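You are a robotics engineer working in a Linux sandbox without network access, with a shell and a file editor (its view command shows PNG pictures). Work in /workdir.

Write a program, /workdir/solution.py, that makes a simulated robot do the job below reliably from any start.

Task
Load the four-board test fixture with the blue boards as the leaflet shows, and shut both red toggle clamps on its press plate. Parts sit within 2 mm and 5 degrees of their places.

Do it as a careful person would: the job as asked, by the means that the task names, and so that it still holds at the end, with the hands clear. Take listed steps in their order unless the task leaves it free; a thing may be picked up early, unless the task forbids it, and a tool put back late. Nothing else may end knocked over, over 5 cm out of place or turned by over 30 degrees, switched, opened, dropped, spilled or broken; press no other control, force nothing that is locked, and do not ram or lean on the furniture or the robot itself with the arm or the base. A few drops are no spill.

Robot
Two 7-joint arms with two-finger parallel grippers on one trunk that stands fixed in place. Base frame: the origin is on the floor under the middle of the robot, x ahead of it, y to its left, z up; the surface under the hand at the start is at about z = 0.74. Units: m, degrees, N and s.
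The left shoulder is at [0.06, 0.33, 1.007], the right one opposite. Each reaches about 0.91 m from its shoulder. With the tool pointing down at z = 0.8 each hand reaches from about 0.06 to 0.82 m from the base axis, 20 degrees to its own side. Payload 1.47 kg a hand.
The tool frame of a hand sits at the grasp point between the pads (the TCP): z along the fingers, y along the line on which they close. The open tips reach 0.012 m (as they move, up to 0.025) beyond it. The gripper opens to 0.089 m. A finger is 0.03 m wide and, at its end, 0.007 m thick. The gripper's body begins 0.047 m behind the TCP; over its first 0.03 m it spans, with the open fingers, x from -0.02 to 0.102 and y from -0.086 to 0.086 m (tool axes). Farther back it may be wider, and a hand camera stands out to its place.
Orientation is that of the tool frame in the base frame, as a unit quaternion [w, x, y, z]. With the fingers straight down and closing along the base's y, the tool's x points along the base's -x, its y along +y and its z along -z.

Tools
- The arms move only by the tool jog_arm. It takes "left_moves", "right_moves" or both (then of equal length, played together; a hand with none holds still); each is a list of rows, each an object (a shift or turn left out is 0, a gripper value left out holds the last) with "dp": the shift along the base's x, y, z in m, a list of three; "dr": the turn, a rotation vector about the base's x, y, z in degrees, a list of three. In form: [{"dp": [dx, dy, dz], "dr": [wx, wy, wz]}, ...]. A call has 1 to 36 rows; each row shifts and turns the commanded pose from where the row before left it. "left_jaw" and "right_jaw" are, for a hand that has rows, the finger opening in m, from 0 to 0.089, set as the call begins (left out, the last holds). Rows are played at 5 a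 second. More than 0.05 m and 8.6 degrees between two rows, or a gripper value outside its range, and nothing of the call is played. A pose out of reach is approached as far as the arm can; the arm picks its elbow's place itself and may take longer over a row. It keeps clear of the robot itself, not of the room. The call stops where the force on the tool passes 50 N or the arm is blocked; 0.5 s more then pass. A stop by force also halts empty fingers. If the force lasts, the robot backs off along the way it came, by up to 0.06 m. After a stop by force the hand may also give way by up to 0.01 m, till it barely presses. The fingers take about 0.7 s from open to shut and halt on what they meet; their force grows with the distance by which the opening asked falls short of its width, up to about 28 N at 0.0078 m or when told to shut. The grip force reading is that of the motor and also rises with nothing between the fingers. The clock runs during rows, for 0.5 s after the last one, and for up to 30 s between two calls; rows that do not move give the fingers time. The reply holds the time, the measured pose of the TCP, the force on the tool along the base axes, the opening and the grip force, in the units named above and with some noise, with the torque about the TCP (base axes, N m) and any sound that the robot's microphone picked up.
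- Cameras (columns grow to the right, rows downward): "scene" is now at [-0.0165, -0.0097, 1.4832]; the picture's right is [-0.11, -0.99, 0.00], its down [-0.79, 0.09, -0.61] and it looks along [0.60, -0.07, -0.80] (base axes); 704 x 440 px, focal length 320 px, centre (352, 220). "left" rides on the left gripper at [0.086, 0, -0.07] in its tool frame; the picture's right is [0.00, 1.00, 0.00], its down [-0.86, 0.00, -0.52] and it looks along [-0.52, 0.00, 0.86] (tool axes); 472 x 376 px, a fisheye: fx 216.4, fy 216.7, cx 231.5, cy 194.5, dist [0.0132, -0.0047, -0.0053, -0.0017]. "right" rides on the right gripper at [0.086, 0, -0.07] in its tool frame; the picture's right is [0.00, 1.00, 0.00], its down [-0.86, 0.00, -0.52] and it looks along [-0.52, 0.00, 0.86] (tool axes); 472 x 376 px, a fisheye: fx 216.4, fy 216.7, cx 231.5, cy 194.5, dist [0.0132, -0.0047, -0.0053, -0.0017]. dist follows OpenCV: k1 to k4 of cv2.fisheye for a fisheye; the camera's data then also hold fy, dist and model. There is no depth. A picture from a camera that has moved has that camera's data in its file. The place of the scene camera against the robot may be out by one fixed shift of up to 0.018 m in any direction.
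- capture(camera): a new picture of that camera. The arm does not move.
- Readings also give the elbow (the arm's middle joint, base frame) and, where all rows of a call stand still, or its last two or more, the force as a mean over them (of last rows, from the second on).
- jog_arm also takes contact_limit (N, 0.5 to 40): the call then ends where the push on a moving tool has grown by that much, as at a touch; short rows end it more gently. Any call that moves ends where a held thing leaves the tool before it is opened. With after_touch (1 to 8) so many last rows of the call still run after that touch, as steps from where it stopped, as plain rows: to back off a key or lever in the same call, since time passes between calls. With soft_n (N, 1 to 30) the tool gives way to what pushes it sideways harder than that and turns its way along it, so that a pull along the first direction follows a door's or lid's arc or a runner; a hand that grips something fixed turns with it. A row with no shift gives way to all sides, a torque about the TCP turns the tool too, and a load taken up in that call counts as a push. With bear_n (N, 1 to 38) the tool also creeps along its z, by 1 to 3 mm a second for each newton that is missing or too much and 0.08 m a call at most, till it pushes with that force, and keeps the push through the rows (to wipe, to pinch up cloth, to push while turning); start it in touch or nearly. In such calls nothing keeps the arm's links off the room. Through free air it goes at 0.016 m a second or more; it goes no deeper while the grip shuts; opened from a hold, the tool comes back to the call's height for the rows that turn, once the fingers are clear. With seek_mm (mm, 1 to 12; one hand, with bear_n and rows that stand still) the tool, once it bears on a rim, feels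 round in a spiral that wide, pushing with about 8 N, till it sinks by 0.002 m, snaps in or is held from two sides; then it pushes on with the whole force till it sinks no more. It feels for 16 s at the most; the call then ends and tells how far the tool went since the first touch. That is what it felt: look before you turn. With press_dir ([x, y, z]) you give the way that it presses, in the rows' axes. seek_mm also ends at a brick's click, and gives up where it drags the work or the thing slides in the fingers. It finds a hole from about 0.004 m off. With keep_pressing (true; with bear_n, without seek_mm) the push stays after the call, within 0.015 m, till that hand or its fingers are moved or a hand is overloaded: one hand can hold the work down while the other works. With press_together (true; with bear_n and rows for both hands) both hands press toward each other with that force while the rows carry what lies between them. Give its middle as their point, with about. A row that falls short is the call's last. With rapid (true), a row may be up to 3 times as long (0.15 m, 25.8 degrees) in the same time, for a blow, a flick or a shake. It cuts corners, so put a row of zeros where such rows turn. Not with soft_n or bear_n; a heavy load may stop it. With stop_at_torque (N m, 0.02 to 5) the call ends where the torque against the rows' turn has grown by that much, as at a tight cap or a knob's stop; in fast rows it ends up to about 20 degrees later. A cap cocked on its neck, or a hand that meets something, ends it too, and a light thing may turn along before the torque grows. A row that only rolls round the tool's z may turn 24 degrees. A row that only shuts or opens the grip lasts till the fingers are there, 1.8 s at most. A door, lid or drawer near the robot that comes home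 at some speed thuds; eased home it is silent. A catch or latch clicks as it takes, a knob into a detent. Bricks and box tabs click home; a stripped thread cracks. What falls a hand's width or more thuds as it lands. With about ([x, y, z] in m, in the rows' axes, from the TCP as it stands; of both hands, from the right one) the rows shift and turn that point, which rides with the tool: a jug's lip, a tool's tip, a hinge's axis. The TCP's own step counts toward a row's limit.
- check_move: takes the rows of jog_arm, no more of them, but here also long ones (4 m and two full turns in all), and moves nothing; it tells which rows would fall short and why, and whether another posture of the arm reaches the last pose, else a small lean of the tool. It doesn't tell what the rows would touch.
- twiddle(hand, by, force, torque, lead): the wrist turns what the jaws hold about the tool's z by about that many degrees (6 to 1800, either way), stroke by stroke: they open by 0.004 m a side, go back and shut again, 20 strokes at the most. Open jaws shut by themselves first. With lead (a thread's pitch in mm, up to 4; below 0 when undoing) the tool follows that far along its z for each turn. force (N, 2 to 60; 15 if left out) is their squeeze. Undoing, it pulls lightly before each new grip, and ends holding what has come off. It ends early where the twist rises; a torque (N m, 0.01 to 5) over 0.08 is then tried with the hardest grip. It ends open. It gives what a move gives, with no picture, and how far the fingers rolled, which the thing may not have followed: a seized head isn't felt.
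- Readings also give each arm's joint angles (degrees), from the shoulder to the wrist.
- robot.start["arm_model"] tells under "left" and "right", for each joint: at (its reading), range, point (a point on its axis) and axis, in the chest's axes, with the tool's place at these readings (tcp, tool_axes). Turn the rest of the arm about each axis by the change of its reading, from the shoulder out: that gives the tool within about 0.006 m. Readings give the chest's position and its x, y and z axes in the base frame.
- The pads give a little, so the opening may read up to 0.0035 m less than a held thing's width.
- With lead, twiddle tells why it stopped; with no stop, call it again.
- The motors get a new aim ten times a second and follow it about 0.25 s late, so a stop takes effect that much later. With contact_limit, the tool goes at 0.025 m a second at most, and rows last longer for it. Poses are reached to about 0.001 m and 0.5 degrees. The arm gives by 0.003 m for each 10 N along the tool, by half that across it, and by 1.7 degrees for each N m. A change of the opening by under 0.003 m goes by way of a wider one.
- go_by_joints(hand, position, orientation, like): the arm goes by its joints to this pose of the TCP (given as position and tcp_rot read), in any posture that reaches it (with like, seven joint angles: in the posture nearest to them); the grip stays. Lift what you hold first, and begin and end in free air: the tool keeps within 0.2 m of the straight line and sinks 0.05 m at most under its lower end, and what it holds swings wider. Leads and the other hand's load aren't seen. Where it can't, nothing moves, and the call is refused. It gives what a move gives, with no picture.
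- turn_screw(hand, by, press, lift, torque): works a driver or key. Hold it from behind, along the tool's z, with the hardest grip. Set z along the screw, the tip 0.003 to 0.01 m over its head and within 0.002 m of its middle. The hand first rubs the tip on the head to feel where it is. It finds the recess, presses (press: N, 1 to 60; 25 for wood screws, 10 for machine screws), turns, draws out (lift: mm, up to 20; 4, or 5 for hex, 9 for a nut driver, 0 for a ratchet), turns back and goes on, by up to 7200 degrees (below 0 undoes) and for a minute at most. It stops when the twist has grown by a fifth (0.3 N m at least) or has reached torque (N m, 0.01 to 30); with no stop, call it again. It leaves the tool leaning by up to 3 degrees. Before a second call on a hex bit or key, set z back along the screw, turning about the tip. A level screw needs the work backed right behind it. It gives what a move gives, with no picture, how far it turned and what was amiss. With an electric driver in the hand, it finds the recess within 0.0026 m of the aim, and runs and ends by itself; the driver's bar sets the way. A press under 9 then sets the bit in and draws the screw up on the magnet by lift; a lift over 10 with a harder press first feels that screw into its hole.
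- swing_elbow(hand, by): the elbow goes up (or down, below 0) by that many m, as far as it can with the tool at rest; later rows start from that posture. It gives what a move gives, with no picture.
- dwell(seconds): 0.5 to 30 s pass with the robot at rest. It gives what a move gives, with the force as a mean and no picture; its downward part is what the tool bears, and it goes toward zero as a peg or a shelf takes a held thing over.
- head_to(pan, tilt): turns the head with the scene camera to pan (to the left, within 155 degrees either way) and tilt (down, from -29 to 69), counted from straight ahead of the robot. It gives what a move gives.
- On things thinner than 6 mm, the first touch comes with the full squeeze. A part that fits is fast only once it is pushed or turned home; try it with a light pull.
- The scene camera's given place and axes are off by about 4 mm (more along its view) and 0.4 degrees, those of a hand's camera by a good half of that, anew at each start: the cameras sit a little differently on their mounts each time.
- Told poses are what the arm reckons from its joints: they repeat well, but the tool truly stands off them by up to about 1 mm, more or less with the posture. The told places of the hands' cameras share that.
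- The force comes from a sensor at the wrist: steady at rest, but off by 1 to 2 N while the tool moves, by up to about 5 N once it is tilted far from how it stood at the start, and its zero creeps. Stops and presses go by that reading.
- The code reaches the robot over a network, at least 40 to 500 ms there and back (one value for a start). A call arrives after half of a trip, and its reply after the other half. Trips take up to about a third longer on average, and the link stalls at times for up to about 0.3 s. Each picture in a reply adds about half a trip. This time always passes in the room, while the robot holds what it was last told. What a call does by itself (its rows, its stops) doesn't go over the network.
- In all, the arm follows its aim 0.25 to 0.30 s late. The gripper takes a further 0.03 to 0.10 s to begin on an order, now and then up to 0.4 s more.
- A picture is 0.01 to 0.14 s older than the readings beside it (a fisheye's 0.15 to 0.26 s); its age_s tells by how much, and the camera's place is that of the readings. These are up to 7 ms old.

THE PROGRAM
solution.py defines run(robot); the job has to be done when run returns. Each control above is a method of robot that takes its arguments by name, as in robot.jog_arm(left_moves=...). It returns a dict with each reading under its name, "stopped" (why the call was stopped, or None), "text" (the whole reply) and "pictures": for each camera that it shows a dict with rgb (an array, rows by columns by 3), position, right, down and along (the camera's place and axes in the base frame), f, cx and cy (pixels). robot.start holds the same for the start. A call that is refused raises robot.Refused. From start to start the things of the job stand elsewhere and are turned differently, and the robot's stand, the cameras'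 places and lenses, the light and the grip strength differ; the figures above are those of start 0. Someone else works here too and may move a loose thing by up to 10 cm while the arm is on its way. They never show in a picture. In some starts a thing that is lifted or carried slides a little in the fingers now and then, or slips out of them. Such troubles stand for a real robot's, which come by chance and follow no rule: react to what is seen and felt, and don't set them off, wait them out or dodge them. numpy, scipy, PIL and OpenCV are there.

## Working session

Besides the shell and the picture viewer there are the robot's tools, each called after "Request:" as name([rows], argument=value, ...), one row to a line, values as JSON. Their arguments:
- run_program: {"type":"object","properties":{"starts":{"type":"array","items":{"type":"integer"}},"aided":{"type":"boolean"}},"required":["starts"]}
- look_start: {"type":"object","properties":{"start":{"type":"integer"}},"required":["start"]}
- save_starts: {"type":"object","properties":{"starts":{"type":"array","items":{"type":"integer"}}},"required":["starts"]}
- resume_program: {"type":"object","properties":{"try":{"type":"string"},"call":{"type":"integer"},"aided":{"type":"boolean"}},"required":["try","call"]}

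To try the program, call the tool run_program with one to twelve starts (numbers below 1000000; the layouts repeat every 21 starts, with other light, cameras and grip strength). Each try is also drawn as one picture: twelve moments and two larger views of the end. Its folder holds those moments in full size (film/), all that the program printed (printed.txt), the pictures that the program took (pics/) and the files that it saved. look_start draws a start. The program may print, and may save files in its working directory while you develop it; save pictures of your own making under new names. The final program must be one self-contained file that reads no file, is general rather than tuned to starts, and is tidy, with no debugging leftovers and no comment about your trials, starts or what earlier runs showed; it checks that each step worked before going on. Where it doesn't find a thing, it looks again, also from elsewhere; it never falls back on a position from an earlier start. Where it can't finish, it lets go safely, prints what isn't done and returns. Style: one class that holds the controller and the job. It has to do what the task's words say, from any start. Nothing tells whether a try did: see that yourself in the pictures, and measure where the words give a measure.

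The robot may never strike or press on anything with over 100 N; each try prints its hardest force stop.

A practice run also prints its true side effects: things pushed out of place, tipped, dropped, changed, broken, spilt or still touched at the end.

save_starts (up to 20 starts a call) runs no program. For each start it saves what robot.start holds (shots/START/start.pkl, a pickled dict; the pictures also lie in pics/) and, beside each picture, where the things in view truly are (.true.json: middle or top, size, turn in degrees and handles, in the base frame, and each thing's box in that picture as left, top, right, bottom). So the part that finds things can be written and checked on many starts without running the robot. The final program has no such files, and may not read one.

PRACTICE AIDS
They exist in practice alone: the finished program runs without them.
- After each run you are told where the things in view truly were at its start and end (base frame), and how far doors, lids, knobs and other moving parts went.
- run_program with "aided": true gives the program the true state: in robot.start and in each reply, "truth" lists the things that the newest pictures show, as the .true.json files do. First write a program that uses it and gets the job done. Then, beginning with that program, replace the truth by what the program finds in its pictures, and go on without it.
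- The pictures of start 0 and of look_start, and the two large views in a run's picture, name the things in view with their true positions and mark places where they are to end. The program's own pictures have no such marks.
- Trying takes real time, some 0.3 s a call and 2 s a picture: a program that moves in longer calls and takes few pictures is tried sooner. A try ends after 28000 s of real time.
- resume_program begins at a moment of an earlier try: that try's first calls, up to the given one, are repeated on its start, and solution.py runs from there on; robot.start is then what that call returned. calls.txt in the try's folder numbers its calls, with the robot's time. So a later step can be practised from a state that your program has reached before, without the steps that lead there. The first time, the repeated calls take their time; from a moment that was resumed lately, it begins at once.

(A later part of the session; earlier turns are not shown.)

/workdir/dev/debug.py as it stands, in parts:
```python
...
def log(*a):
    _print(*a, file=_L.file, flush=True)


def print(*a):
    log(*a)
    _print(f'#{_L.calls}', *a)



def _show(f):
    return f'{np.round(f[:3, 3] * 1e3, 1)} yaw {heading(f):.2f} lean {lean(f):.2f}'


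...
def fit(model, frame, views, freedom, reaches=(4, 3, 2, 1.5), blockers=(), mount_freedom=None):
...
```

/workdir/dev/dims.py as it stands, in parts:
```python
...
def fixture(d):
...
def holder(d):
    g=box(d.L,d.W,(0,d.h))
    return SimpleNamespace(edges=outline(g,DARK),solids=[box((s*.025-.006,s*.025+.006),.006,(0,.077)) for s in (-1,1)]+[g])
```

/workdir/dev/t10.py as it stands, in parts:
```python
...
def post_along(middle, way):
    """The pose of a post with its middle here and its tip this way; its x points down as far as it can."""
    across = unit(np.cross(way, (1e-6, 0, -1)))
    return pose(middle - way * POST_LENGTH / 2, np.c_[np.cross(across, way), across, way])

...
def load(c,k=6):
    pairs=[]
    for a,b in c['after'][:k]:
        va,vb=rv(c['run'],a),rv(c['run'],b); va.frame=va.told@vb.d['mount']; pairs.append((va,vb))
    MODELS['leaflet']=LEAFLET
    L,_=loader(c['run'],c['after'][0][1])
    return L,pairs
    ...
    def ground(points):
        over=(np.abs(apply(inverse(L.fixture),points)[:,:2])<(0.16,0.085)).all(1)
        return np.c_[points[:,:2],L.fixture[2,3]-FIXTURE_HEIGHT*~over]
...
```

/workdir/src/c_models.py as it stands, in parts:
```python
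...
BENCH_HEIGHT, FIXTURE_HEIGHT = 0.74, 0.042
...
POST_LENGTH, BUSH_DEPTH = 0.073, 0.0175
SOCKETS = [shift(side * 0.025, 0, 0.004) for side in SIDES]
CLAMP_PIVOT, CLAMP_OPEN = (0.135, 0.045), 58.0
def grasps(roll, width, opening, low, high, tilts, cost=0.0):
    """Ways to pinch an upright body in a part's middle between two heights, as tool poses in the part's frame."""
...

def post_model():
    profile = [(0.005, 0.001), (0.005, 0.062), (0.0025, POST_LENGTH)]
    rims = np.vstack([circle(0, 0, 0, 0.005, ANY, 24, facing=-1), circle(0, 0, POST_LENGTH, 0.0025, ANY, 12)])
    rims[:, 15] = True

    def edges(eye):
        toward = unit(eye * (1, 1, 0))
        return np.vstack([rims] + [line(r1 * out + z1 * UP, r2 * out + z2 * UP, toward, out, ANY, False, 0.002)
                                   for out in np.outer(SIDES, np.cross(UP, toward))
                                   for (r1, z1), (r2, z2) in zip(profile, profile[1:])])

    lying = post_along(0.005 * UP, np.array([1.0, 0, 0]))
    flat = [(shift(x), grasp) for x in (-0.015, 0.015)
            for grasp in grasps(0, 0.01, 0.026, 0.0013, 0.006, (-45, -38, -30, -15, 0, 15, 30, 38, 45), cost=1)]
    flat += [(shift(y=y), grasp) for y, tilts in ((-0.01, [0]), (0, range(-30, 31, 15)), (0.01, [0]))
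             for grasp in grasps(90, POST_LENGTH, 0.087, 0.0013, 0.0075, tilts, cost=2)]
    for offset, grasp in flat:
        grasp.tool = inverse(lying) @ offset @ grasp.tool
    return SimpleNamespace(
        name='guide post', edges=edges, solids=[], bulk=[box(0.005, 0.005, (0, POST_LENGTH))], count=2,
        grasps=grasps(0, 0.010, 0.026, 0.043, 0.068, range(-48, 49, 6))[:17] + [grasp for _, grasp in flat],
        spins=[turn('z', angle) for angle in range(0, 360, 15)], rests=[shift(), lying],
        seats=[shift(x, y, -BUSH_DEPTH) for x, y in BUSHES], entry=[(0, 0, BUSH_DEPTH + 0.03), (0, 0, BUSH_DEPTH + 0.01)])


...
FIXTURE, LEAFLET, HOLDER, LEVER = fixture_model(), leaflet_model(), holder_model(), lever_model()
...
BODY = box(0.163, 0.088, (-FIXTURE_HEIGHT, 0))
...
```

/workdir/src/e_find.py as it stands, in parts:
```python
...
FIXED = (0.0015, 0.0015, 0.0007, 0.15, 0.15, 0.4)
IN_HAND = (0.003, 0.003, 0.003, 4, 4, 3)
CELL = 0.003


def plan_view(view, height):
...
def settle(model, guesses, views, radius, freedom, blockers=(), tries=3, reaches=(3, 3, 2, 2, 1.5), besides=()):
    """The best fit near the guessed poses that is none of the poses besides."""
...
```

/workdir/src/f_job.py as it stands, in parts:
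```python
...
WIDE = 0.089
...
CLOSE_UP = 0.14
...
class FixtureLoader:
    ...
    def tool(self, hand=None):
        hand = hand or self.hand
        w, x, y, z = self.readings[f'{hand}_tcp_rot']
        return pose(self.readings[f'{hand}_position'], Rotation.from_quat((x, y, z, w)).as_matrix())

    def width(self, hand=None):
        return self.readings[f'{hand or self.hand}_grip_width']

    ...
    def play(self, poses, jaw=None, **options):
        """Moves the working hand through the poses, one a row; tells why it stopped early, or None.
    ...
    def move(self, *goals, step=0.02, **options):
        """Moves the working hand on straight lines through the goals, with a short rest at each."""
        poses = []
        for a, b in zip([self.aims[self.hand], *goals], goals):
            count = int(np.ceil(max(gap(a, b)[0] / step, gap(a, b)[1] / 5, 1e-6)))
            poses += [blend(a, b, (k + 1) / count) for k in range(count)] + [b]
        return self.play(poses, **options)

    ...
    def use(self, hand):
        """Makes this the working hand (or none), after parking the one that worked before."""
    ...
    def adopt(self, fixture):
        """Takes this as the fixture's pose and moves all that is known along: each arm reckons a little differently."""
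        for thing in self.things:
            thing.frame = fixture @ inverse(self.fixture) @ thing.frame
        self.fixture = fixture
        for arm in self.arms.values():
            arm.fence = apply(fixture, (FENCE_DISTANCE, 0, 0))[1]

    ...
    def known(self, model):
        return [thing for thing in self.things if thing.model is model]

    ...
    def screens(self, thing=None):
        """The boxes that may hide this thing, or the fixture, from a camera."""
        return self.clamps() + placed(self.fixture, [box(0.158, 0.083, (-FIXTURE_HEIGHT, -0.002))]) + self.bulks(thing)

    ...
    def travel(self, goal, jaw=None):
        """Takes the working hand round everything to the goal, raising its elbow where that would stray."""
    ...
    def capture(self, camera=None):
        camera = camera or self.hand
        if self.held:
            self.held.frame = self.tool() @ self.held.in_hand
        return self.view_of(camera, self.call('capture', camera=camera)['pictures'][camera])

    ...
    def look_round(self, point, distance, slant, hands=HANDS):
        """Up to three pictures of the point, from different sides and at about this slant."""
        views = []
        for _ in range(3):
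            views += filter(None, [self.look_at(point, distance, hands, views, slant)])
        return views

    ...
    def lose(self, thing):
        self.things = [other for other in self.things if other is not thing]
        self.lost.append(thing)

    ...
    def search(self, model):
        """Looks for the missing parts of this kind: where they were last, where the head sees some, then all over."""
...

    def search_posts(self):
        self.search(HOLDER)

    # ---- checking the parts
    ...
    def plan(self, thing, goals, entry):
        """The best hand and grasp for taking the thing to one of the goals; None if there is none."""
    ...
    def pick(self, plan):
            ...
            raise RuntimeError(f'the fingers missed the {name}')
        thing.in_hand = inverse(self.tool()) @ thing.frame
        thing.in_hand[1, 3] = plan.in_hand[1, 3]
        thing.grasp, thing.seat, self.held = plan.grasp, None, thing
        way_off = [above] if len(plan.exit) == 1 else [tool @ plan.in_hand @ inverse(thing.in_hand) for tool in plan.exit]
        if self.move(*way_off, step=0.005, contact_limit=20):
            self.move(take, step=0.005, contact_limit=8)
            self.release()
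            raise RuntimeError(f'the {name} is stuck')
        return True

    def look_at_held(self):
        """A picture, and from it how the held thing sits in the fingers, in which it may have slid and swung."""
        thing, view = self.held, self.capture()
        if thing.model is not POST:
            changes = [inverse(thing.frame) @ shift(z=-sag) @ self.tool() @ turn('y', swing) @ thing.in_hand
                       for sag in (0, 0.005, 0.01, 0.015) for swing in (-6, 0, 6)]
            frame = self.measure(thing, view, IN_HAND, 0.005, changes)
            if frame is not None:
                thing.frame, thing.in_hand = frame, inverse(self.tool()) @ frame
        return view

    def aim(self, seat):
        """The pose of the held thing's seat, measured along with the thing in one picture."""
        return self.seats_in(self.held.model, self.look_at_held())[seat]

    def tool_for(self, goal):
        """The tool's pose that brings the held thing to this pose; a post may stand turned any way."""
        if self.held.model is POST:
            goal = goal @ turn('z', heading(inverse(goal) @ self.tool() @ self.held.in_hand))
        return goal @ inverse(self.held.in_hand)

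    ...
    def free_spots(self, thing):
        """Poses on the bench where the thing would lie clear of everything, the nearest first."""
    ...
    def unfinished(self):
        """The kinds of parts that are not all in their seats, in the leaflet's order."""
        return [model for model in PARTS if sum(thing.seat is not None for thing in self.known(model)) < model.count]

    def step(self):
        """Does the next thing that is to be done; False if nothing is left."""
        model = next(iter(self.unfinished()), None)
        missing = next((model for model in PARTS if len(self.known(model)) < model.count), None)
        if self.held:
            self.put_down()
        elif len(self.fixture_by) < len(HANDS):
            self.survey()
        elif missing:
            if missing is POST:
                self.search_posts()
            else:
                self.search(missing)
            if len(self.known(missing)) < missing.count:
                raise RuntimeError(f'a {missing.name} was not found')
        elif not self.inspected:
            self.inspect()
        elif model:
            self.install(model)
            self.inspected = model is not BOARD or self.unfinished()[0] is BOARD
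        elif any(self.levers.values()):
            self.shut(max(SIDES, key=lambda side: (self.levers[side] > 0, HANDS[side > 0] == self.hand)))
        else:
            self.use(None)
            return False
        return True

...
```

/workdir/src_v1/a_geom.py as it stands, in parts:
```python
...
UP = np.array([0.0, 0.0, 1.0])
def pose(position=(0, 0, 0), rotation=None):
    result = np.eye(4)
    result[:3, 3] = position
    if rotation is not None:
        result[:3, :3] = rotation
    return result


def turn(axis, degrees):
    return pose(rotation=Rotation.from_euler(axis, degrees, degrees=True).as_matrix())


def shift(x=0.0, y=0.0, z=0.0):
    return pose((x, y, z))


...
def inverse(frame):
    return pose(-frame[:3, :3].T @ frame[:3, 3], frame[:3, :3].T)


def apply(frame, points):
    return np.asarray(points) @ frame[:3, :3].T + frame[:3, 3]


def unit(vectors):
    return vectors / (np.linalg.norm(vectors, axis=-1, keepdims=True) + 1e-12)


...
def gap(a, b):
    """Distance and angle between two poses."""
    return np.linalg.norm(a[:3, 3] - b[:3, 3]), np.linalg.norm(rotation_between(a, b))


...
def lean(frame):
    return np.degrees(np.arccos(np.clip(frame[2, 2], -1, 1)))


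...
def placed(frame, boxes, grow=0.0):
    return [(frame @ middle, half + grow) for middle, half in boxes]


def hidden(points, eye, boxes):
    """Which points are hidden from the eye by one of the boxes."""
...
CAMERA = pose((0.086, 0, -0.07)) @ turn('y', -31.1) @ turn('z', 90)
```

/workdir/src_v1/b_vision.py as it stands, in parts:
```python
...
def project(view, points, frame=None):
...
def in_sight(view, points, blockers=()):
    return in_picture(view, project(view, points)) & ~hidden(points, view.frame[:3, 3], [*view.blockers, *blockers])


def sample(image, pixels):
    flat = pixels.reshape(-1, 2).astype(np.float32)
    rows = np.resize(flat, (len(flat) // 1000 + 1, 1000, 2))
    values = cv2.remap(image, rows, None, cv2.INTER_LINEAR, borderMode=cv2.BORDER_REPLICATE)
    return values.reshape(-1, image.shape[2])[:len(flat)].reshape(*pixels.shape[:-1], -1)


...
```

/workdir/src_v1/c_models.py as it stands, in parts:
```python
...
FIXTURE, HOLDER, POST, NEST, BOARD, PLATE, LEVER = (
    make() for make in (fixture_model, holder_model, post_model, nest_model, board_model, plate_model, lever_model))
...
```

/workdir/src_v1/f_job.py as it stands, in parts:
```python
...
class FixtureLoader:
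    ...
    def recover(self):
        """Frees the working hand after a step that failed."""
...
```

```bash
cd /workdir && for f in dev/debug.py dev/lib.py dev/cases.py dev/t10.py dev/t11.py dev/t12.py dev/t_plan.py dev/inj2.py dev/log.sh dev/ov.py; do echo "### $f"; cat $f; done; ls runs
```

```text
### dev/debug.py


# ================================================================== development hooks
import pickle as _pk, time as _tm, traceback as _tb
np.set_printoptions(precision=4, suppress=True, linewidth=200)
_fit, _settle = fit, settle
_L = SimpleNamespace(n=0, calls=0, quiet=0, fits=[], file=open('log.txt', 'w'))
_print = print


def log(*a):
    _print(*a, file=_L.file, flush=True)


def print(*a):
    log(*a)
    _print(f'#{_L.calls}', *a)



def _show(f):
    return f'{np.round(f[:3, 3] * 1e3, 1)} yaw {heading(f):.2f} lean {lean(f):.2f}'


def _note(model, found, views, blockers, before):
    ns = [getattr(v, 'n', -1) for v in views]
    d = inverse(before) @ found.frame
    log(f'      fit {model.name} v{ns} q{found.quality:.2f} n{found.count} {_show(found.frame)} moved {np.round(d[:3, 3] * 1e3, 1)} {np.round(rotation_between(np.eye(4), d), 1)}')
    _L.fits.append((model.name, ns, found.frame, found.quality, list(blockers)))


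def fit(model, frame, views, freedom, reaches=(4, 3, 2, 1.5), blockers=(), mount_freedom=None):
    found = _fit(model, frame, views, freedom, reaches, blockers, mount_freedom)
    if not _L.quiet and model is not LEVER:
        _note(model, found, views, blockers, frame)
        if mount_freedom:
            log('      mount', np.round(found.mount[:3, 3] * 1e3, 2), np.round(rotation_between(np.eye(4), found.mount), 2))
    return found


def settle(model, guesses, views, radius, freedom, blockers=(), *a, **k):
    _L.quiet += 1
    found = _settle(model, guesses, views, radius, freedom, blockers, *a, **k)
    _L.quiet -= 1
    _note(model, found, views, blockers, min(guesses, key=lambda g: gap(g, found.frame)[1]))
    return found


class Debug(FixtureLoader):
    def call(self, control, **a):
        reply = super().call(control, **a)
        _L.calls += 1
        if control != 'capture':
            h = self.hand or a.get('hand', 'left')
            rows = a.get(h + '_moves', [])
            opts = {k: v for k, v in a.items() if 'moves' not in k and k not in ('position', 'orientation', 'like')}
            log(f"  #{_L.calls} t{reply['time']:.1f} {control[:3]} {h[0]} r{len(rows)} {opts} -> {np.round(np.array(reply[h + '_position']) * 1e3, 1)} w{reply[h + '_grip_width'] * 1e3:.1f} F{reply[h + '_contact_force']} j{np.round(reply[h + '_joint angles']).astype(int)}"
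                  + (f" STOP {reply['stopped']}" if reply['stopped'] else '')
                  + ''.join(f' {k}={v}' for k, v in reply.items() if k not in self.robot.start and k not in ('stopped', 'truth') and not any(w in k for w in ('torque', 'mean force', 'allow'))))
        return reply

    def play(self, poses, jaw=None, **k):
        r = super().play(poses, jaw, **k)
        if not r:
            log(f'      off {np.round((self.tool()[:3, 3] - poses[-1][:3, 3]) * 1e3, 1)} {np.round(rotation_between(poses[-1], self.tool()), 1)}')
        return r

    def view_of(self, camera, picture):
        view = super().view_of(camera, picture)
        _L.n += 1
        view.n = _L.n
        log(f'  #{_L.calls} picture v{view.n} {camera}')
        _pk.dump(dict(picture=picture, camera=camera, mount=self.mounts[camera], blockers=view.blockers, tool=self.tool(camera) if camera != 'scene' else None,
                      truth=self.readings.get('truth'), held=self.held and (self.held.model.name, self.held.in_hand), fixture=self.fixture, things=[(t.model.name, t.frame, t.seat) for t in self.things]), open(f'v{view.n:03d}.pkl', 'wb'))
        return view

    def plan(self, thing, goals, entry):
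        t = _tm.process_time()
        p = super().plan(thing, goals, entry)
        log(f'    plan {thing.model.name} at {_show(thing.frame)}:', p and f'{p.hand} cost {p.cost:.2f} lean {180 - lean(p.take):.0f}/{180 - lean(p.give):.0f} w {p.grasp.width} goal {p.goal}', f'{_tm.process_time() - t:.1f}s')
        return p


def _name(x):
    x = getattr(x, 'thing', x); x = getattr(x, 'model', x)
    return getattr(x, 'name', x if isinstance(x, (str, int)) else '')


def _traced(name):
    def method(self, *a, **k):
        log(f'== {name}', *[_name(x) for x in a[:1]], f'(call {_L.calls})')
        return getattr(FixtureLoader, name)(self, *a, **k)
    setattr(Debug, name, method)


for _n in ('calibrate', 'search', 'pick', 'place', 'release', 'shut', 'install', 'put_down', 'lay', 'shift_nearer', 'shift_to', 'inspect', 'feel_for_bush', 'search_posts'):
    if hasattr(FixtureLoader, _n):
        _traced(_n)


def run(robot):
    try:
        Debug(robot).run()
    except Exception:
        print(_tb.format_exc())
    _pk.dump(_L.fits, open('fits.pkl', 'wb'))
    print('cpu', _tm.process_time())
### dev/lib.py
import sys,pickle,glob,os,time,json; sys.path.insert(0,'/workdir/dev')
for _f in sorted(glob.glob('/workdir/src/*.py')): exec(compile(open(_f).read(),_f,'exec'))
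from cam import save,grid
from base import qmat
np.set_printoptions(precision=4,suppress=True,linewidth=170)
def getview(n,hand,mount=np.eye(4)):
    p=pickle.load(open('runs/'+n+'.pkl','rb')); r=p['reading']
    tool=pose(r[hand+'_position'],qmat(r[hand+'_tcp_rot']))
    v=make_view(p,mount,placed(tool,finger_boxes(r[hand+'_grip_width'])+PALM,0.003)); v.raw=p['rgb']; v.tool=tool; return v
def draw(model,frame,view,sc=3,crop=True,reach=1.5,blockers=(),im=None):
    m=match_edges(model,frame,view,reach,blockers); px=project(view,apply(frame,m.points)); miss=((px-m.pixels)*m.across).sum(1)
    if im is None: im=cv2.resize((255*np.clip(view.rgb*0.5,0,1)**0.8).astype(np.uint8),None,fx=sc,fy=sc,interpolation=cv2.INTER_CUBIC)
    for p,s,d in zip(px,m.strength,miss):
        c=(0,255,0) if s>0.2 and abs(d)<0.8 else (255,255,0) if s>0.2 else (255,0,0)
        cv2.circle(im,tuple(int(round(((a+.5)*sc-.5)*16)) for a in p),14,c,-1,cv2.LINE_AA,4)
    if crop and len(px):
        g=10 if crop is True else crop
        lo=np.maximum((px.min(0)-g)*sc,0).astype(int); hi=((px.max(0)+g)*sc).astype(int); im=im[lo[1]:hi[1],lo[0]:hi[0]]
    return im
def show(f): return f'{np.round(f[:3,3]*1e3,1)} yaw {heading(f):.2f} lean {lean(f):.2f}'
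def wire(view,boxes,sc=2,im=None,col=(0,255,255)):
    if im is None: im=cv2.resize((255*np.clip(view.rgb*0.5,0,1)**0.8).astype(np.uint8),None,fx=sc,fy=sc,interpolation=cv2.INTER_CUBIC)
    for m,h in boxes:
        for i,a in enumerate(CORNERS):
            for b in CORNERS[i+1:]:
                if (a!=b).sum()==1:
                    P=apply(m,(a+np.linspace(0,1,20)[:,None]*(b-a))*h); P=P[apply(inverse(view.frame),P)[:,2]>0.02]
                    if len(P)>1: cv2.polylines(im,[np.clip(((project(view,P)+.5)*sc-.5)*16,-1e6,1e6).astype(np.int32)],False,col,1,cv2.LINE_AA,4)
    return im
def truth(s):
    th={}
    for c in ['scene','left','right']:
        for t in json.load(open(f'/workdir/shots/{s}/pics/000_{c}.true.json'))['things']: th[(t['name'],tuple(t['centre']))]=t
    return list(th.values())
MODELS={m.name:m for m in (FIXTURE,HOLDER,POST,NEST,BOARD,PLATE,LEVER)}
def rv(run,n):
    d=pickle.load(open(glob.glob(f'/workdir/runs/{run}*/v{n:03d}.pkl')[0],'rb'))
    v=make_view(d['picture'],d['mount'],d['blockers']); v.raw=d['picture']['rgb']; v.d=d; v.tool=d['tool']; return v
def rfits(run): return pickle.load(open(glob.glob(f'/workdir/runs/{run}*/fits.pkl')[0],'rb'))
def overlay(run,n,sc=2):
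    v=rv(run,n); im=cv2.resize((255*np.clip(v.rgb*0.5,0,1)**0.8).astype(np.uint8),None,fx=sc,fy=sc,interpolation=cv2.INTER_CUBIC)
    for name,ns,fr,q,bl in rfits(run):
        if ns==[n]: im=draw(MODELS[name],fr,v,sc,False,blockers=bl,im=im)
    cv2.putText(im,str(n),(5,25),0,.8,(255,255,0),2)
    return im
def loader(run,n,start=0,hand=None):
    """A FixtureLoader in the state of saved view n."""
    v=rv(run,n); st=pickle.load(open(f'/workdir/shots/{start}/start.pkl','rb'))
    L=FixtureLoader(SimpleNamespace(start=st)); L.fixture=v.d['fixture']; L.hand=hand or v.d['camera']
    L.things=[SimpleNamespace(model=MODELS[m],frame=f,seat=s) for m,f,s in v.d['things']]
    L.tools={h:PARKING[h] for h in HANDS}
    if v.tool is not None: L.tools[v.d['camera']]=v.tool
    L.tool=lambda hand=None: L.tools[hand or L.hand]
    return L,v
### dev/cases.py
exec(open('dev/lib.py').read())
def cases(prefix='012'):
    out=[]
    for f in sorted(glob.glob(f'runs/{prefix}*/cases.pkl')):
        run=f.split('/')[1]
        for k,c in enumerate(pickle.load(open(f,'rb'))): c['run']=run; c['k']=k; out.append(c)
    return out
if __name__=='__main__':
    C=cases(); ims=[]
    for c in C:
        t=c['truth']; print(c['run'],c['after'],c['close'],t and (t['centre'],t['yaw'],t['tilt']))
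    for c in C[:2]:
        for a,b in c['after'][:3]:
            ims+=[np.asarray(rv(c['run'],b).raw)]
        ims+=[np.asarray(rv(c['run'],n).raw) for n in c['close']]
    save(ims,3)
### dev/t10.py
exec(open('dev/cases.py').read().split("if __name__")[0])
def changed(before, after, points):
    """How surely the colour at these points differs between two pictures from one place, from 0 to 1."""
    old, new = (cv2.GaussianBlur(view.rgb, (0, 0), 1) for view in (before, after))
    slope = np.linalg.norm(np.gradient(old, axis=(0, 1)), axis=(0, 3))
    old, new = sample(np.dstack([old, slope]), project(before, points)), sample(new, project(after, points))
    return np.clip((np.linalg.norm(new - old[:, :3], axis=1) - 0.6 * old[:, 3] - T0) / T1, 0, 1)

def post_along(middle, way):
    """The pose of a post with its middle here and its tip this way; its x points down as far as it can."""
    across = unit(np.cross(way, (1e-6, 0, -1)))
    return pose(middle - way * POST_LENGTH / 2, np.c_[np.cross(across, way), across, way])

def post_leads(pairs, near, ground, screens, explained):
    step=0.005
    ticks = np.arange(-0.2, 0.2, step)
    grid = np.stack(np.meshgrid(near[0] + ticks, near[1] + ticks, BENCH_HEIGHT + np.arange(0, 0.125, step), indexing='ij'), -1)
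    points = grid.reshape(-1, 3)
    votes, seen = np.zeros(len(points)), np.full(len(points), 1.0)
    for before, after in pairs:
        eye = after.frame[:3, 3]
        shows = in_sight(after, points, screens) & ~hidden(2 * points - eye, eye, explained)
        votes += shows * changed(before, after, points); seen += shows
    volume = (votes / seen).reshape(grid.shape[:3])
    ends = ground(grid[:, :, 0].reshape(-1, 3)) + 0.005 * UP
    leads = []
    for way in [UP] + [(turn('z', a) @ turn('y', slope))[:3, 2] for slope in (90, 70, 50) for a in range(0, 360, 10)]:
        spots = ends[:, None] + np.outer(np.linspace(0.002, 0.066, 9), way)
        score = ndimage.map_coordinates(volume, (spots - points[0]).T / step, order=1).mean(0) - 0.05 * (0.1 < way[2] < 0.9)
        leads += [(score[k], post_along(ends[k] + way * (POST_LENGTH / 2 - 0.005 * way[2]), way)) for k in np.argsort(-score)[:3]]
    return sorted(leads, key=lambda lead: -lead[0])

def load(c,k=6):
    pairs=[]
    for a,b in c['after'][:k]:
        va,vb=rv(c['run'],a),rv(c['run'],b); va.frame=va.told@vb.d['mount']; pairs.append((va,vb))
    MODELS['leaflet']=LEAFLET
    L,_=loader(c['run'],c['after'][0][1])
    return L,pairs
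def ground_of(L):
    def ground(points):
        over=(np.abs(apply(inverse(L.fixture),points)[:,:2])<(0.16,0.085)).all(1)
        return np.c_[points[:,:2],L.fixture[2,3]-FIXTURE_HEIGHT*~over]
    return ground
T0,T1=0.06,0.12
if __name__=='__main__':
    C=[c for c in cases('013')+cases('012') if c['truth']]; out=[]
    for c in C:
        L,pairs=load(c); t=time.time()
        taken=[b for s in SOCKETS for b in placed(L.known(HOLDER)[0].frame@s,POST.bulk,0.002)]+[b for p in L.known(POST) for b in placed(p.frame,POST.bulk,0.003)]
        leads=post_leads(pairs,c['drop'][:3,3],ground_of(L),L.screens(),taken)
        ctr=np.array(c['truth']['centre']); out.append((c,leads))
        err=[np.linalg.norm(apply(f,UP*.0365)-ctr) for s,f in leads]
        wrong=next((s for (s,f),e in zip(leads,err) if e>0.04),0)
        print(c['run'],c['truth']['tilt'],(c['truth']['yaw']-90)%180,f'best {leads[0][0]:.2f} err {np.round((apply(leads[0][1],UP*.0365)-ctr)*1e3)} lean {lean(leads[0][1]):.0f} az {np.degrees(np.arctan2(leads[0][1][1,2],leads[0][1][0,2]))%180:.0f} wrong {wrong:.2f} {time.time()-t:.1f}s',flush=True)
    pickle.dump(out,open('dev/leads.pkl','wb'))
### dev/t11.py
exec(open('dev/t10.py').read().split("if __name__=='__main__':\n    C=[c")[0])
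FLIP=shift(z=POST_LENGTH)@turn('x',180)
ims=[]
for c,leads in pickle.load(open('dev/leads.pkl','rb')):
    if not c['close']: continue
    L,pairs=load(c); t0=time.time()
    views=[rv(c['run'],n) for n in c['close']]
    ctr=np.array(c['truth']['centre'])
    mid=lambda f: apply(f,UP*.0365)
    near=[f for s,f in leads if np.linalg.norm(mid(f)-mid(leads[0][1]))<0.03]
    guesses=near[:20]+[f for f in near if lean(f)<1][:1]
    msg=''
    for vs in (views,views+[b for a,b in pairs[:3]]):
        found=settle(POST,guesses+[g@FLIP for g in guesses if lean(g)>45],vs,0.014,(0.004,0.004,0.006,4,4,0.01),L.screens(),6,(4,3,3,2,2,1.5))
        f=found.frame
        other=fit(POST,f@FLIP,vs,(0.002,0.002,0.003,2,2,0.01),(3,2,2,1.5),L.screens())
        msg+=f' | q{found.quality:.2f}/{other.quality:.2f} n{found.count} err {np.round((mid(f)-ctr)*1e3,1)} lean {lean(f):.1f} az {np.degrees(np.arctan2(f[1,2],f[0,2])):.0f}'
    print(c['run'][9:],c['truth']['tilt'],(c['truth']['yaw']-90)%180,msg,f'{time.time()-t0:.0f}s',flush=True)
    if c['truth']['tilt']>45 or len(ims)<6:
      for v in views:
        side=unit(np.cross(f[:3,2],v.frame[:3,3]-mid(f)))
        u=np.arange(-.045,.045,.0002); w=np.arange(-.012,.012,.0002)
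        P=mid(f)+u[None,:,None]*f[:3,2]+w[:,None,None]*side
        px=project(v,P).astype(np.float32)
        im=cv2.remap(np.ascontiguousarray(v.raw),px[...,0],px[...,1],cv2.INTER_CUBIC)
        for x in (-.0365,.0365): im[::6,int((x+.045)/.0002)]=(255,0,0)
        for x in (-.005,.005): im[int((x+.012)/.0002),::10]=(255,0,0)
        ims.append(im)
save(ims,3)
### dev/t12.py
exec(open('dev/t_plan.py').read().split("if __name__")[0])
rng=np.random.default_rng(0)
for s in (0,5):
    L=setup(s); L.hand='right'; post=L.known(POST)[0]; goal=[L.fixture@POST.seats[0]]
    t=time.time(); p=L.plan(post,goal,POST.entry); print('normal',p.hand,p.cost,time.time()-t)
    for q in ((.25,.05,-.037),(.3,.17,-.037),(.22,.1,-.037),(.05,.04,.005),(.175,.06,-.037)):
        out=f'{s} {q}: '; t=time.time()
        for az in range(0,360,45):
            if q[0]==.175 and az%180: continue
            post.frame=post_along(apply(L.fixture,q),turn('z',az)[:3,0])
            p=L.plan(post,goal,POST.entry); k='D'
            if p is None: p=L.plan(post,L.free_spots(post)[:200:16],[(0,0,.025)]); k='S'
            out+=f' {az}:'+(f'{k}{p.hand[0]}{"e" if p.grasp.width>.02 else ""}{p.cost:.1f}' if p else 'NONE')
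        print(out,f'{time.time()-t:.0f}s',flush=True)
### dev/t_plan.py
exec(open('dev/lib.py').read())
def setup(s):
    st=pickle.load(open(f'shots/{s}/start.pkl','rb')); T=truth(s)
    L=FixtureLoader(SimpleNamespace(start=st))
    pv=np.mean([np.array(t['pivot'])+(0,-.135 if 'first' in t['name'] else .135,0) for t in T if 'toggle' in t['name']],0); L.adopt(shift(pv[0],pv[1],.782)@turn('z',-90)); L.things.append(SimpleNamespace(model=LEAFLET,frame=L.fixture@shift(.017,.113,-.042)@turn('z',-5),seat=None)); L.tool=lambda hand=None: PARKING[hand or L.hand]
    h=L.fixture[:2,3]+(.12,-.3); L.things.append(SimpleNamespace(model=HOLDER,frame=shift(*h,.74)@turn('z',90),seat=None))
    for d in (.025,-.025): L.things.append(SimpleNamespace(model=POST,frame=shift(h[0],h[1]+d,.744),seat=None))
    for t in T:
        m={'timer board':BOARD,'probe nest':NEST,'press plate':PLATE}.get(t['name'])
        if m: L.things.append(SimpleNamespace(model=m,frame=shift(*t['centre'][:2],.74 if m is not BOARD else t['centre'][2]-.009)@turn('z',t['yaw']),seat=None))
    return L
if __name__=='__main__':
  for s in map(int,sys.argv[1:]):
    L=setup(s); out=f'{s} {L.fixture[:2,3].round(2)}: '; t0=time.time()
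    for m in (POST,NEST,BOARD,PLATE):
        free=list(range(len(m.seats)))
        for th in L.known(m):
            fr=free[:1] if m is POST else free
            p=L.plan(th,[L.fixture@m.seats[k] for k in fr],m.entry)
            if p is None: out+=f' {m.name}:NONE'; k=free[0]
            else: k=fr[p.goal]; L.hand=p.hand; out+=f' {m.name.split()[-1][:2]}{k}{p.hand[0]}[{p.cost:.1f} t{180-lean(p.take):.0f}]'
            free.remove(k); th.frame=L.fixture@m.seats[k]
    for side in SIDES:
        try: h,g=L.plan_lever(side); out+=f' lever{h[0]}'
        except RuntimeError: out+=' lever:NONE'
    print(out,round(time.time()-t0,1),flush=True)
### dev/inj2.py


import zlib as _zl
class Drops(Debug):
    def place(self, plan, seat):
        thing = plan.thing
        goal = plan.before @ plan.in_hand @ inverse(thing.in_hand)
        rows = self.way(self.hand, self.aims[self.hand], goal, self.width(), thing, thing.in_hand)
        n = int(self.rng.uniform(0, 1)  * len(rows)) + 1
        self.play(rows[:n])
        if self.rng.random() < 0.55:
            a = self.rng.uniform(0, 360)
            t = self.aims[self.hand]
            self.move(shift(*t[:3, 3]) @ turn('z', a) @ turn('x', self.rng.uniform(5, 14)) @ turn('z', -a) @ pose(rotation=t[:3, :3]))
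        frame = self.tool() @ thing.in_hand
        self.held = None
        self.play([self.aims[self.hand]] * 6, thing.grasp.width + 0.006)
        log('DROP', _show(frame))
        self.move(shift(z=0.04) @ self.tool())
        self.lose(thing)
        after = []
        for ref in self.references:
            try:
                self.use('right')
                self.travel(ref.told @ inverse(CAMERA), WIDE)
                after.append((ref.n, self.capture().n))
            except RuntimeError as e:
                print(e)
        self.use(None)
        head = self.capture('scene')
        for t in self.readings.get('truth', []):
            pass
        posts = [t for t in self.seen if 'guide post' in t['name']]
        others = [apply(p.frame, 0.0365 * UP) for p in self.known(POST)]
        posts.sort(key=lambda t: -min([np.linalg.norm(np.array(t['centre']) - o) for o in others] + [1]))
        t = posts[0]
        c = np.array(t['centre'])
        if min([np.linalg.norm(c - o) for o in others] + [1]) < 0.004:
            c = apply(frame, 0 * UP) * (1, 1, 0) + (0, 0, 0.75)
            t = None
        thing.frame = shift(*c - 0.0365 * UP) if not t or t['tilt'] < 45 else shift(*c) @ turn('z', t['yaw'] - 90) @ turn('y', 90) @ shift(z=-0.0365)
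        thing.seat = seat
        self.things.append(thing)
        self.lost = []
        close = [v.n for v in self.look_round(c, CLOSE_UP, 20 if t and t['tilt'] > 45 else 45)]
        log('TRUTH', t and (t['centre'], t['yaw'], t['tilt']))
        self.cases.append(dict(drop=frame, after=after, head=head.n, close=close, truth=t, posts=[t for t in self.seen if 'guide post' in t['name']]))
        _pk.dump(self.cases, open('cases.pkl', 'wb'))
        self.seen = []

    def call(self, control, **a):
        reply = super().call(control, **a)
        if control == 'capture':
            self.seen = self.seen + reply.get('truth', [])
        if control == 'jog_arm' and self.held:
            self.seen = []
        return reply

    def run(self):
        self.rng = np.random.default_rng(_zl.crc32(np.ascontiguousarray(self.robot.start['pictures']['scene']['rgb']).tobytes()))
        self.cases, self.seen = [], []
        self.survey()
        for _ in range(2):
            try:
                self.install(POST)
            except RuntimeError as e:
                print(e)
                break


Debug = Drops
### dev/log.sh
#!/bin/bash
# log.sh RUN [from] [to]
sed 's/ \(left\|right\) joints allow.*//; s/ left_mean force.*//; s/STOP stopped in row \([0-9]*\) ([a-z]* hand): /STOP r\1 /' $(ls /workdir/runs/$1*/log.txt /workdir/runs/$1*/printed.txt 2>/dev/null | head -1) | grep -v '^      off' | grep -v '    plan' | awk -v a=${2:-0} -v b=${3:-9999} '/^  #[0-9]+/{n=substr($1,2)+0} n>=a&&n<=b' | sed 's/ j\[[-0-9 ]*\]//; s/  */ /g' | cut -c1-${W:-150}
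### dev/ov.py
exec(open('/workdir/dev/lib.py').read())
a=sys.argv[1:]; run,sc,cols=a[0],float(a[1]),int(a[2])
save([overlay(run,int(n),sc)[:int(330*sc)] for n in a[3:]],cols)
003_start5
004_start5
005_start1
006_start1
007_start0
008_start0
009_start1
009_start2
009_start3
009_start4
009_start5
009_start6
010_start10
010_start11
010_start12
010_start13
010_start14
010_start15
010_start16
010_start7
010_start8
010_start9
011_start17
011_start19
011_start22
011_start31
012_start42
012_start43
012_start44
012_start45
012_start46
012_start47
012_start48
012_start49
013_start50
013_start51
013_start52
013_start53
013_start54
013_start56
013_start59
013_start60
```

```bash
cd /workdir && cat > dev/t13.py <<'E'
exec(open('dev/t10.py').read().split("if __name__=='__main__':\n    C=[c")[0])
for c,leads in pickle.load(open('dev/leads.pkl','rb')):
    t=c['truth']
    L,pairs=load(c,1); L.adopt(L.fixture); ctr=np.array(t['centre'])
    q=apply(inverse(L.fixture),ctr)
    out=f"{c['run'][9:]} fx{L.fixture[0,3]:.2f} tilt {t['tilt']} at {np.round(q*1e3)} az {(t['yaw'])%180}"
    if t['tilt']>45:
        post=SimpleNamespace(model=POST,frame=None,seat=None); L.things.append(post); goal=[L.fixture@POST.seats[0]]
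        for d in (0,180):
            post.frame=post_along(ctr,turn('z',t['yaw']-90+d)[:3,0])
            p=L.plan(post,goal,POST.entry); k='D'
            if p is None: p=L.plan(post,L.free_spots(post)[:200:16],[(0,0,.025)]); k='S'
            out+=' '+(f'{k}{p.hand[0]}{"e" if p.grasp.width>.02 else ""}{p.cost:.1f}' if p else 'NONE')
    print(out,flush=True)
E
time python dev/t13.py
```

```text
50 fx0.69 tilt 0 at [17. 69. 36.] az 102.0
50 fx0.69 tilt 0 at [186.  53.  -6.] az 105.0
51 fx0.69 tilt 0 at [263.  56.  -6.] az 81.0
51 fx0.69 tilt 0 at [170.  85.  -6.] az 105.0
52 fx0.64 tilt 0 at [-66.  57.  36.] az 74.0
52 fx0.64 tilt 90 at [357.  30. -37.] az 49.0 Sr7.7 Sr7.7
53 fx0.64 tilt 90 at [35. 60.  5.] az 18.0 Dl5.4 Dr5.5
53 fx0.64 tilt 90 at [97. 22.  5.] az 82.0 Sre2.8 Sle3.2
54 fx0.64 tilt 0 at [-13.  61.  36.] az 0.0
54 fx0.64 tilt 0 at [125.  51.  36.] az 35.0
56 fx0.69 tilt 90 at [-139.   91.  -37.] az 0.0 NONE NONE
56 fx0.69 tilt 0 at [187.  54.  -6.] az 111.0
59 fx0.69 tilt 0 at [225.  63.  -6.] az 77.0
59 fx0.69 tilt 0 at [195.  85.  -6.] az 97.0
60 fx0.64 tilt 0 at [266.  54.  -6.] az 73.0
60 fx0.64 tilt 90 at [253.  38. -37.] az 83.0 Sre4.7 Sre4.7
42 fx0.64 tilt 90 at [305. 170. -37.] az 135.0 Dr6.5 Sr6.2
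42 fx0.64 tilt 0 at [169.  50.  -6.] az 98.0
43 fx0.64 tilt 90 at [347. -14. -37.] az 10.0 NONE NONE
43 fx0.64 tilt 0 at [276.  52.  -6.] az 88.0
44 fx0.69 tilt 90 at [302.  36. -37.] az 161.0 Dr5.0 Sr4.3
44 fx0.69 tilt 90 at [69. 29.  5.] az 34.0 Dr4.6 Sre2.3
45 fx0.64 tilt 113 at [275. 159. -26.] az 95.0 Sr3.7 Sr3.4
45 fx0.64 tilt 0 at [158.  51.  36.] az 99.0
46 fx0.64 tilt 90 at [311.  95. -37.] az 8.0 NONE NONE
46 fx0.64 tilt 0 at [245.  53.  -4.] az 111.0
47 fx0.69 tilt 90 at [264.  84. -37.] az 147.0 Sre3.1 Sre3.0
47 fx0.69 tilt 0 at [296.  54.  -6.] az 93.0
48 fx0.69 tilt 90 at [325. 175. -37.] az 91.0 NONE NONE
48 fx0.69 tilt 0 at [275.  73.  -6.] az 87.0
49 fx0.64 tilt 90 at [-31.  41.   5.] az 21.0 Dr4.9 Sre2.6
49 fx0.64 tilt 90 at [307.  27. -37.] az 60.0 Sr6.0 Sr6.0
real	1m25.494s
user	1m24.898s
sys	0m0.130s
```

```bash
cd /workdir && python - <<'E'
import re
p='src/e_find.py'; s=open(p).read()
s+='''

def changed(before, after, points):
    """How surely the colour at these points differs between two pictures from one place, from 0 to 1."""
    old, new = (cv2.GaussianBlur(view.rgb, (0, 0), 1) for view in (before, after))
    slope = np.linalg.norm(np.gradient(old, axis=(0, 1)), axis=(0, 3))
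    old, new = sample(np.dstack([old, slope]), project(before, points)), sample(new, project(after, points))
    return np.clip((np.linalg.norm(new - old[:, :3], axis=1) - 0.6 * old[:, 3] - 0.06) / 0.12, 0, 1)


def post_leads(pairs, near, ground, screens, explained, step=0.005):
    """Poses of a post near this place that fit what has changed within the pairs of views, the likeliest first."""
    ticks = np.arange(-0.2, 0.2, step)
    grid = np.stack(np.meshgrid(near[0] + ticks, near[1] + ticks, BENCH_HEIGHT + np.arange(0, 0.125, step),
                                indexing='ij'), -1)
    points, ends = grid.reshape(-1, 3), ground(grid[:, :, 0].reshape(-1, 3)) + 0.005 * UP
    votes, seen, leads = 0, 1, []
    for before, after in pairs:
        eye = after.frame[:3, 3]
        shows = in_sight(after, points, screens) & ~hidden(2 * points - eye, eye, explained)
        votes, seen = votes + shows * changed(before, after, points), seen + shows
    volume = (votes / seen).reshape(grid.shape[:3])
    for way in [UP] + [(turn('z', a) @ turn('y', tilt))[:3, 2] for tilt in (90, 70, 50) for a in range(0, 360, 10)]:
        spots = ends[:, None] + np.outer(np.linspace(0.002, 0.066, 9), way)
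        score = ndimage.map_coordinates(volume, (spots - points[0]).T / step, order=1).mean(0)
        score -= 0.05 * (0.1 < way[2] < 0.9)
        leads += [(score[k], post_along(ends[k] + way * (POST_LENGTH / 2 - 0.005 * way[2]), way))
                  for k in np.argsort(-score)[:3]]
    return [frame for _, frame in sorted(leads, key=lambda lead: -lead[0])]
'''
s=s.replace("IN_HAND = (0.003, 0.003, 0.003, 4, 4, 3)\n","IN_HAND = (0.003, 0.003, 0.003, 4, 4, 3)\nFALLEN = (0.004, 0.004, 0.006, 4, 4, 0.01)\nPINCHED = (0.001, 0.001, 0.002, 3, 3, 0.01)\n")
open(p,'w').write(s)

p='src/c_models.py'; s=open(p).read()
s=s.replace("SOCKETS = [","END_FOR_END = shift(z=POST_LENGTH) @ turn('x', 180)\nSOCKETS = [")
s=s.replace('''def post_model():''','''def post_middle(frame):
    return apply(frame, POST_LENGTH / 2 * UP)


def post_model():''')
s=s.replace("grasps(0, 0.01, 0.026, 0.0013, 0.006,","grasps(0, 0.01, 0.028, 0.0013, 0.006,")
open(p,'w').write(s)

p='src/f_job.py'; s=open(p).read()
s=s.replace('''    def search_posts(self):
        self.search(HOLDER)
''','''    def ground(self, points):
        """The points of the bench or of the fixture's top that lie under these."""
        beside = (np.abs(apply(inverse(self.fixture), points)[..., :2]) > BODY[1][:2] - 0.003).any(-1)
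        return points * (1, 1, 0) + np.multiply.outer(self.fixture[2, 3] - FIXTURE_HEIGHT * beside, UP)

    def post_holes(self):
        """The poses of a post in the holder's sockets and in the bushes."""
        return ([holder.frame @ socket for holder in self.known(HOLDER) for socket in SOCKETS]
                + [self.fixture @ seat for seat in POST.seats])

    def examine_post(self, guesses):
        """Looks from close by for a post at about these poses, and notes it if it is there."""
        middle = post_middle(guesses[0])
        thing = SimpleNamespace(model=POST, frame=guesses[0], seat=None)
        self.things.append(thing)
        try:
            views = self.look_round(middle, CLOSE_UP, 45 - lean(guesses[0]) / 3.6)
        finally:
            self.things.pop()
        guesses = guesses + [hole for hole in self.post_holes() if gap(hole, guesses[0])[0] < 0.03]
        guesses += [frame @ END_FOR_END for frame in guesses if lean(frame) > 45]
        found = views and settle(POST, guesses, views, 0.014, FALLEN, self.screens(), 6, (4, 3, 3, 2, 2, 1.5),
                                 [post.frame for post in self.known(POST)])
        if not found or found.quality < 0.3 or found.count < 30:
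            return
        middle, way = post_middle(found.frame), found.frame[:3, 2]
        holes = [k for k, hole in enumerate(self.post_holes()) if np.linalg.norm(post_middle(hole) - middle) < 0.004]
        if lean(found.frame) < 10:
            self.note(POST, self.post_holes()[holes[0]] if holes else shift(*self.ground(middle)))
            self.things[-1].seat = holes[0] - len(SOCKETS) if holes and holes[0] >= len(SOCKETS) else None
        elif abs(way[2]) < 0.12 and middle[2] - self.ground(middle)[2] < 0.011:
            self.note(POST, post_along(self.ground(middle) + 0.005 * UP, unit(way * (1, 1, 0))))
        else:
            self.note(POST, found.frame)

    def search_post(self):
        """Looks for a post that fell: where the scene has changed since the survey, and in the empty holes."""
        pairs, last = [], [thing.frame for thing in self.lost if thing.model is POST][-1]
        self.use('right')
        for before in self.references:
            if self.way(self.hand, self.tool(), before.told @ inverse(CAMERA), WIDE):
                self.travel(before.told @ inverse(CAMERA), WIDE)
                pairs.append((before, self.capture()))
        if not pairs:
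            return
        posts = [post.frame for post in self.known(POST)]
        holes = [hole for hole in self.post_holes() if all(gap(hole, post)[0] > 0.008 for post in posts)]
        fits = [fit(POST, hole, [after for _, after in pairs], FIXED, (2, 1.5), self.screens()) for hole in holes]
        explained = [body for frame in posts + self.post_holes()[:2] for body in placed(frame, POST.bulk, 0.0025)]
        leads = post_leads(pairs, post_middle(last), self.ground, self.screens(), explained)
        leads = [hole for hole, found in zip(holes, fits) if found.quality > 0.4] + leads
        for _ in range(3):
            if leads and len(self.known(POST)) == len(posts):
                near = [np.linalg.norm(post_middle(lead) - post_middle(leads[0])) < 0.03 for lead in leads]
                guesses = [lead for lead, close in zip(leads, near) if close]
                self.examine_post(guesses[:20] + [lead for lead in guesses[20:] if lean(lead) < 1][:1])
                leads = [lead for lead, close in zip(leads, near) if not close]
''')
s=s.replace('''            if missing is POST:
                self.search_posts()
            else:
                self.search(missing)
''','''            if missing is POST and self.known(HOLDER):
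                self.search_post()
            else:
                self.search(HOLDER if missing is POST else missing)
''')
s=s.replace('''            if frame is not None:
                thing.frame, thing.in_hand = frame, inverse(self.tool()) @ frame
        return view
''','''            if frame is not None:
                thing.frame, thing.in_hand = frame, inverse(self.tool()) @ frame
        return view

    def look_at_post_end(self):
        """Sees which end of a post that was taken up lying points to the camera, and how far it stands out."""
        thing, view = self.held, self.capture()
        fits = [settle(POST, [thing.frame @ flip @ shift(z=slide) for slide in np.arange(-0.012, 0.0121, 0.001)],
                       [view], 0.001, PINCHED, self.screens(thing)) for flip in (shift(), END_FOR_END)]
        best = max(fits, key=lambda found: found.count)
        if best.quality > 0.5:
            thing.frame, thing.in_hand = best.frame, inverse(self.tool()) @ best.frame
''')
s=s.replace('''            raise RuntimeError(f'the {name} is stuck')
        return True
''','''            raise RuntimeError(f'the {name} is stuck')
        if thing.model is POST and lean(thing.frame) > 45:
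            self.look_at_post_end()
        return True
''')
open(p,'w').write(s)
s=open('dev/debug.py').read().replace("'search_posts')","'search_post', 'examine_post', 'look_at_post_end')")
open('dev/debug.py','w').write(s)
E
cat > dev/inj3.py <<'E'


import zlib as _zl
class Drops(Debug):
    """Drops posts on the way, then lets the job recover."""
    def place(self, plan, seat):
        thing = plan.thing
        if self.drops_left <= 0 or not self.armed:
            self.armed = True
            return super().place(plan, seat)
        self.drops_left -= 1
        self.armed = False
        goal = plan.before @ plan.in_hand @ inverse(thing.in_hand)
        rows = self.way(self.hand, self.aims[self.hand], goal, self.width(), thing, thing.in_hand)
        n = int(self.rng.uniform(0.05, 1) * len(rows)) + 1
        self.play(rows[:n])
        if self.rng.random() < 0.75:
            a = self.rng.uniform(0, 360)
            t = self.aims[self.hand]
            self.move(shift(*t[:3, 3]) @ turn('z', a) @ turn('x', self.rng.uniform(10, 18)) @ turn('z', -a) @ pose(rotation=t[:3, :3]))
        thing.frame = self.tool() @ thing.in_hand
        self.held = None
        self.play([self.aims[self.hand]] * 6, thing.grasp.width + 0.012)
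        print('DROP', _show(inverse(self.fixture) @ thing.frame))
        self.lose(thing)
        raise RuntimeError('injected drop')

    def call(self, control, **a):
        reply = super().call(control, **a)
        if control == 'capture':
            for t in reply.get('truth', []):
                if 'guide post' in t['name']:
                    log('      TRUTH', t['name'], t['centre'], t['yaw'], t['tilt'])
        return reply

    def note(self, model, frame):
        super().note(model, frame)
        if model is POST:
            log('NOTED', np.round(post_middle(frame), 4), 'way', np.round(frame[:3, 2], 2))

    def step(self):
        if self.fixture is not None and POST not in self.unfinished():
            return False
        return super().step()

    def run(self):
        self.rng = np.random.default_rng(_zl.crc32(np.ascontiguousarray(self.robot.start['pictures']['scene']['rgb']).tobytes()))
        self.drops_left, self.armed = 2, True
        super().run()


MOST_TROUBLES = 7
Debug = Drops
E
dev/build.sh dev/inj3.py
```

```text
1858 solution.py
```

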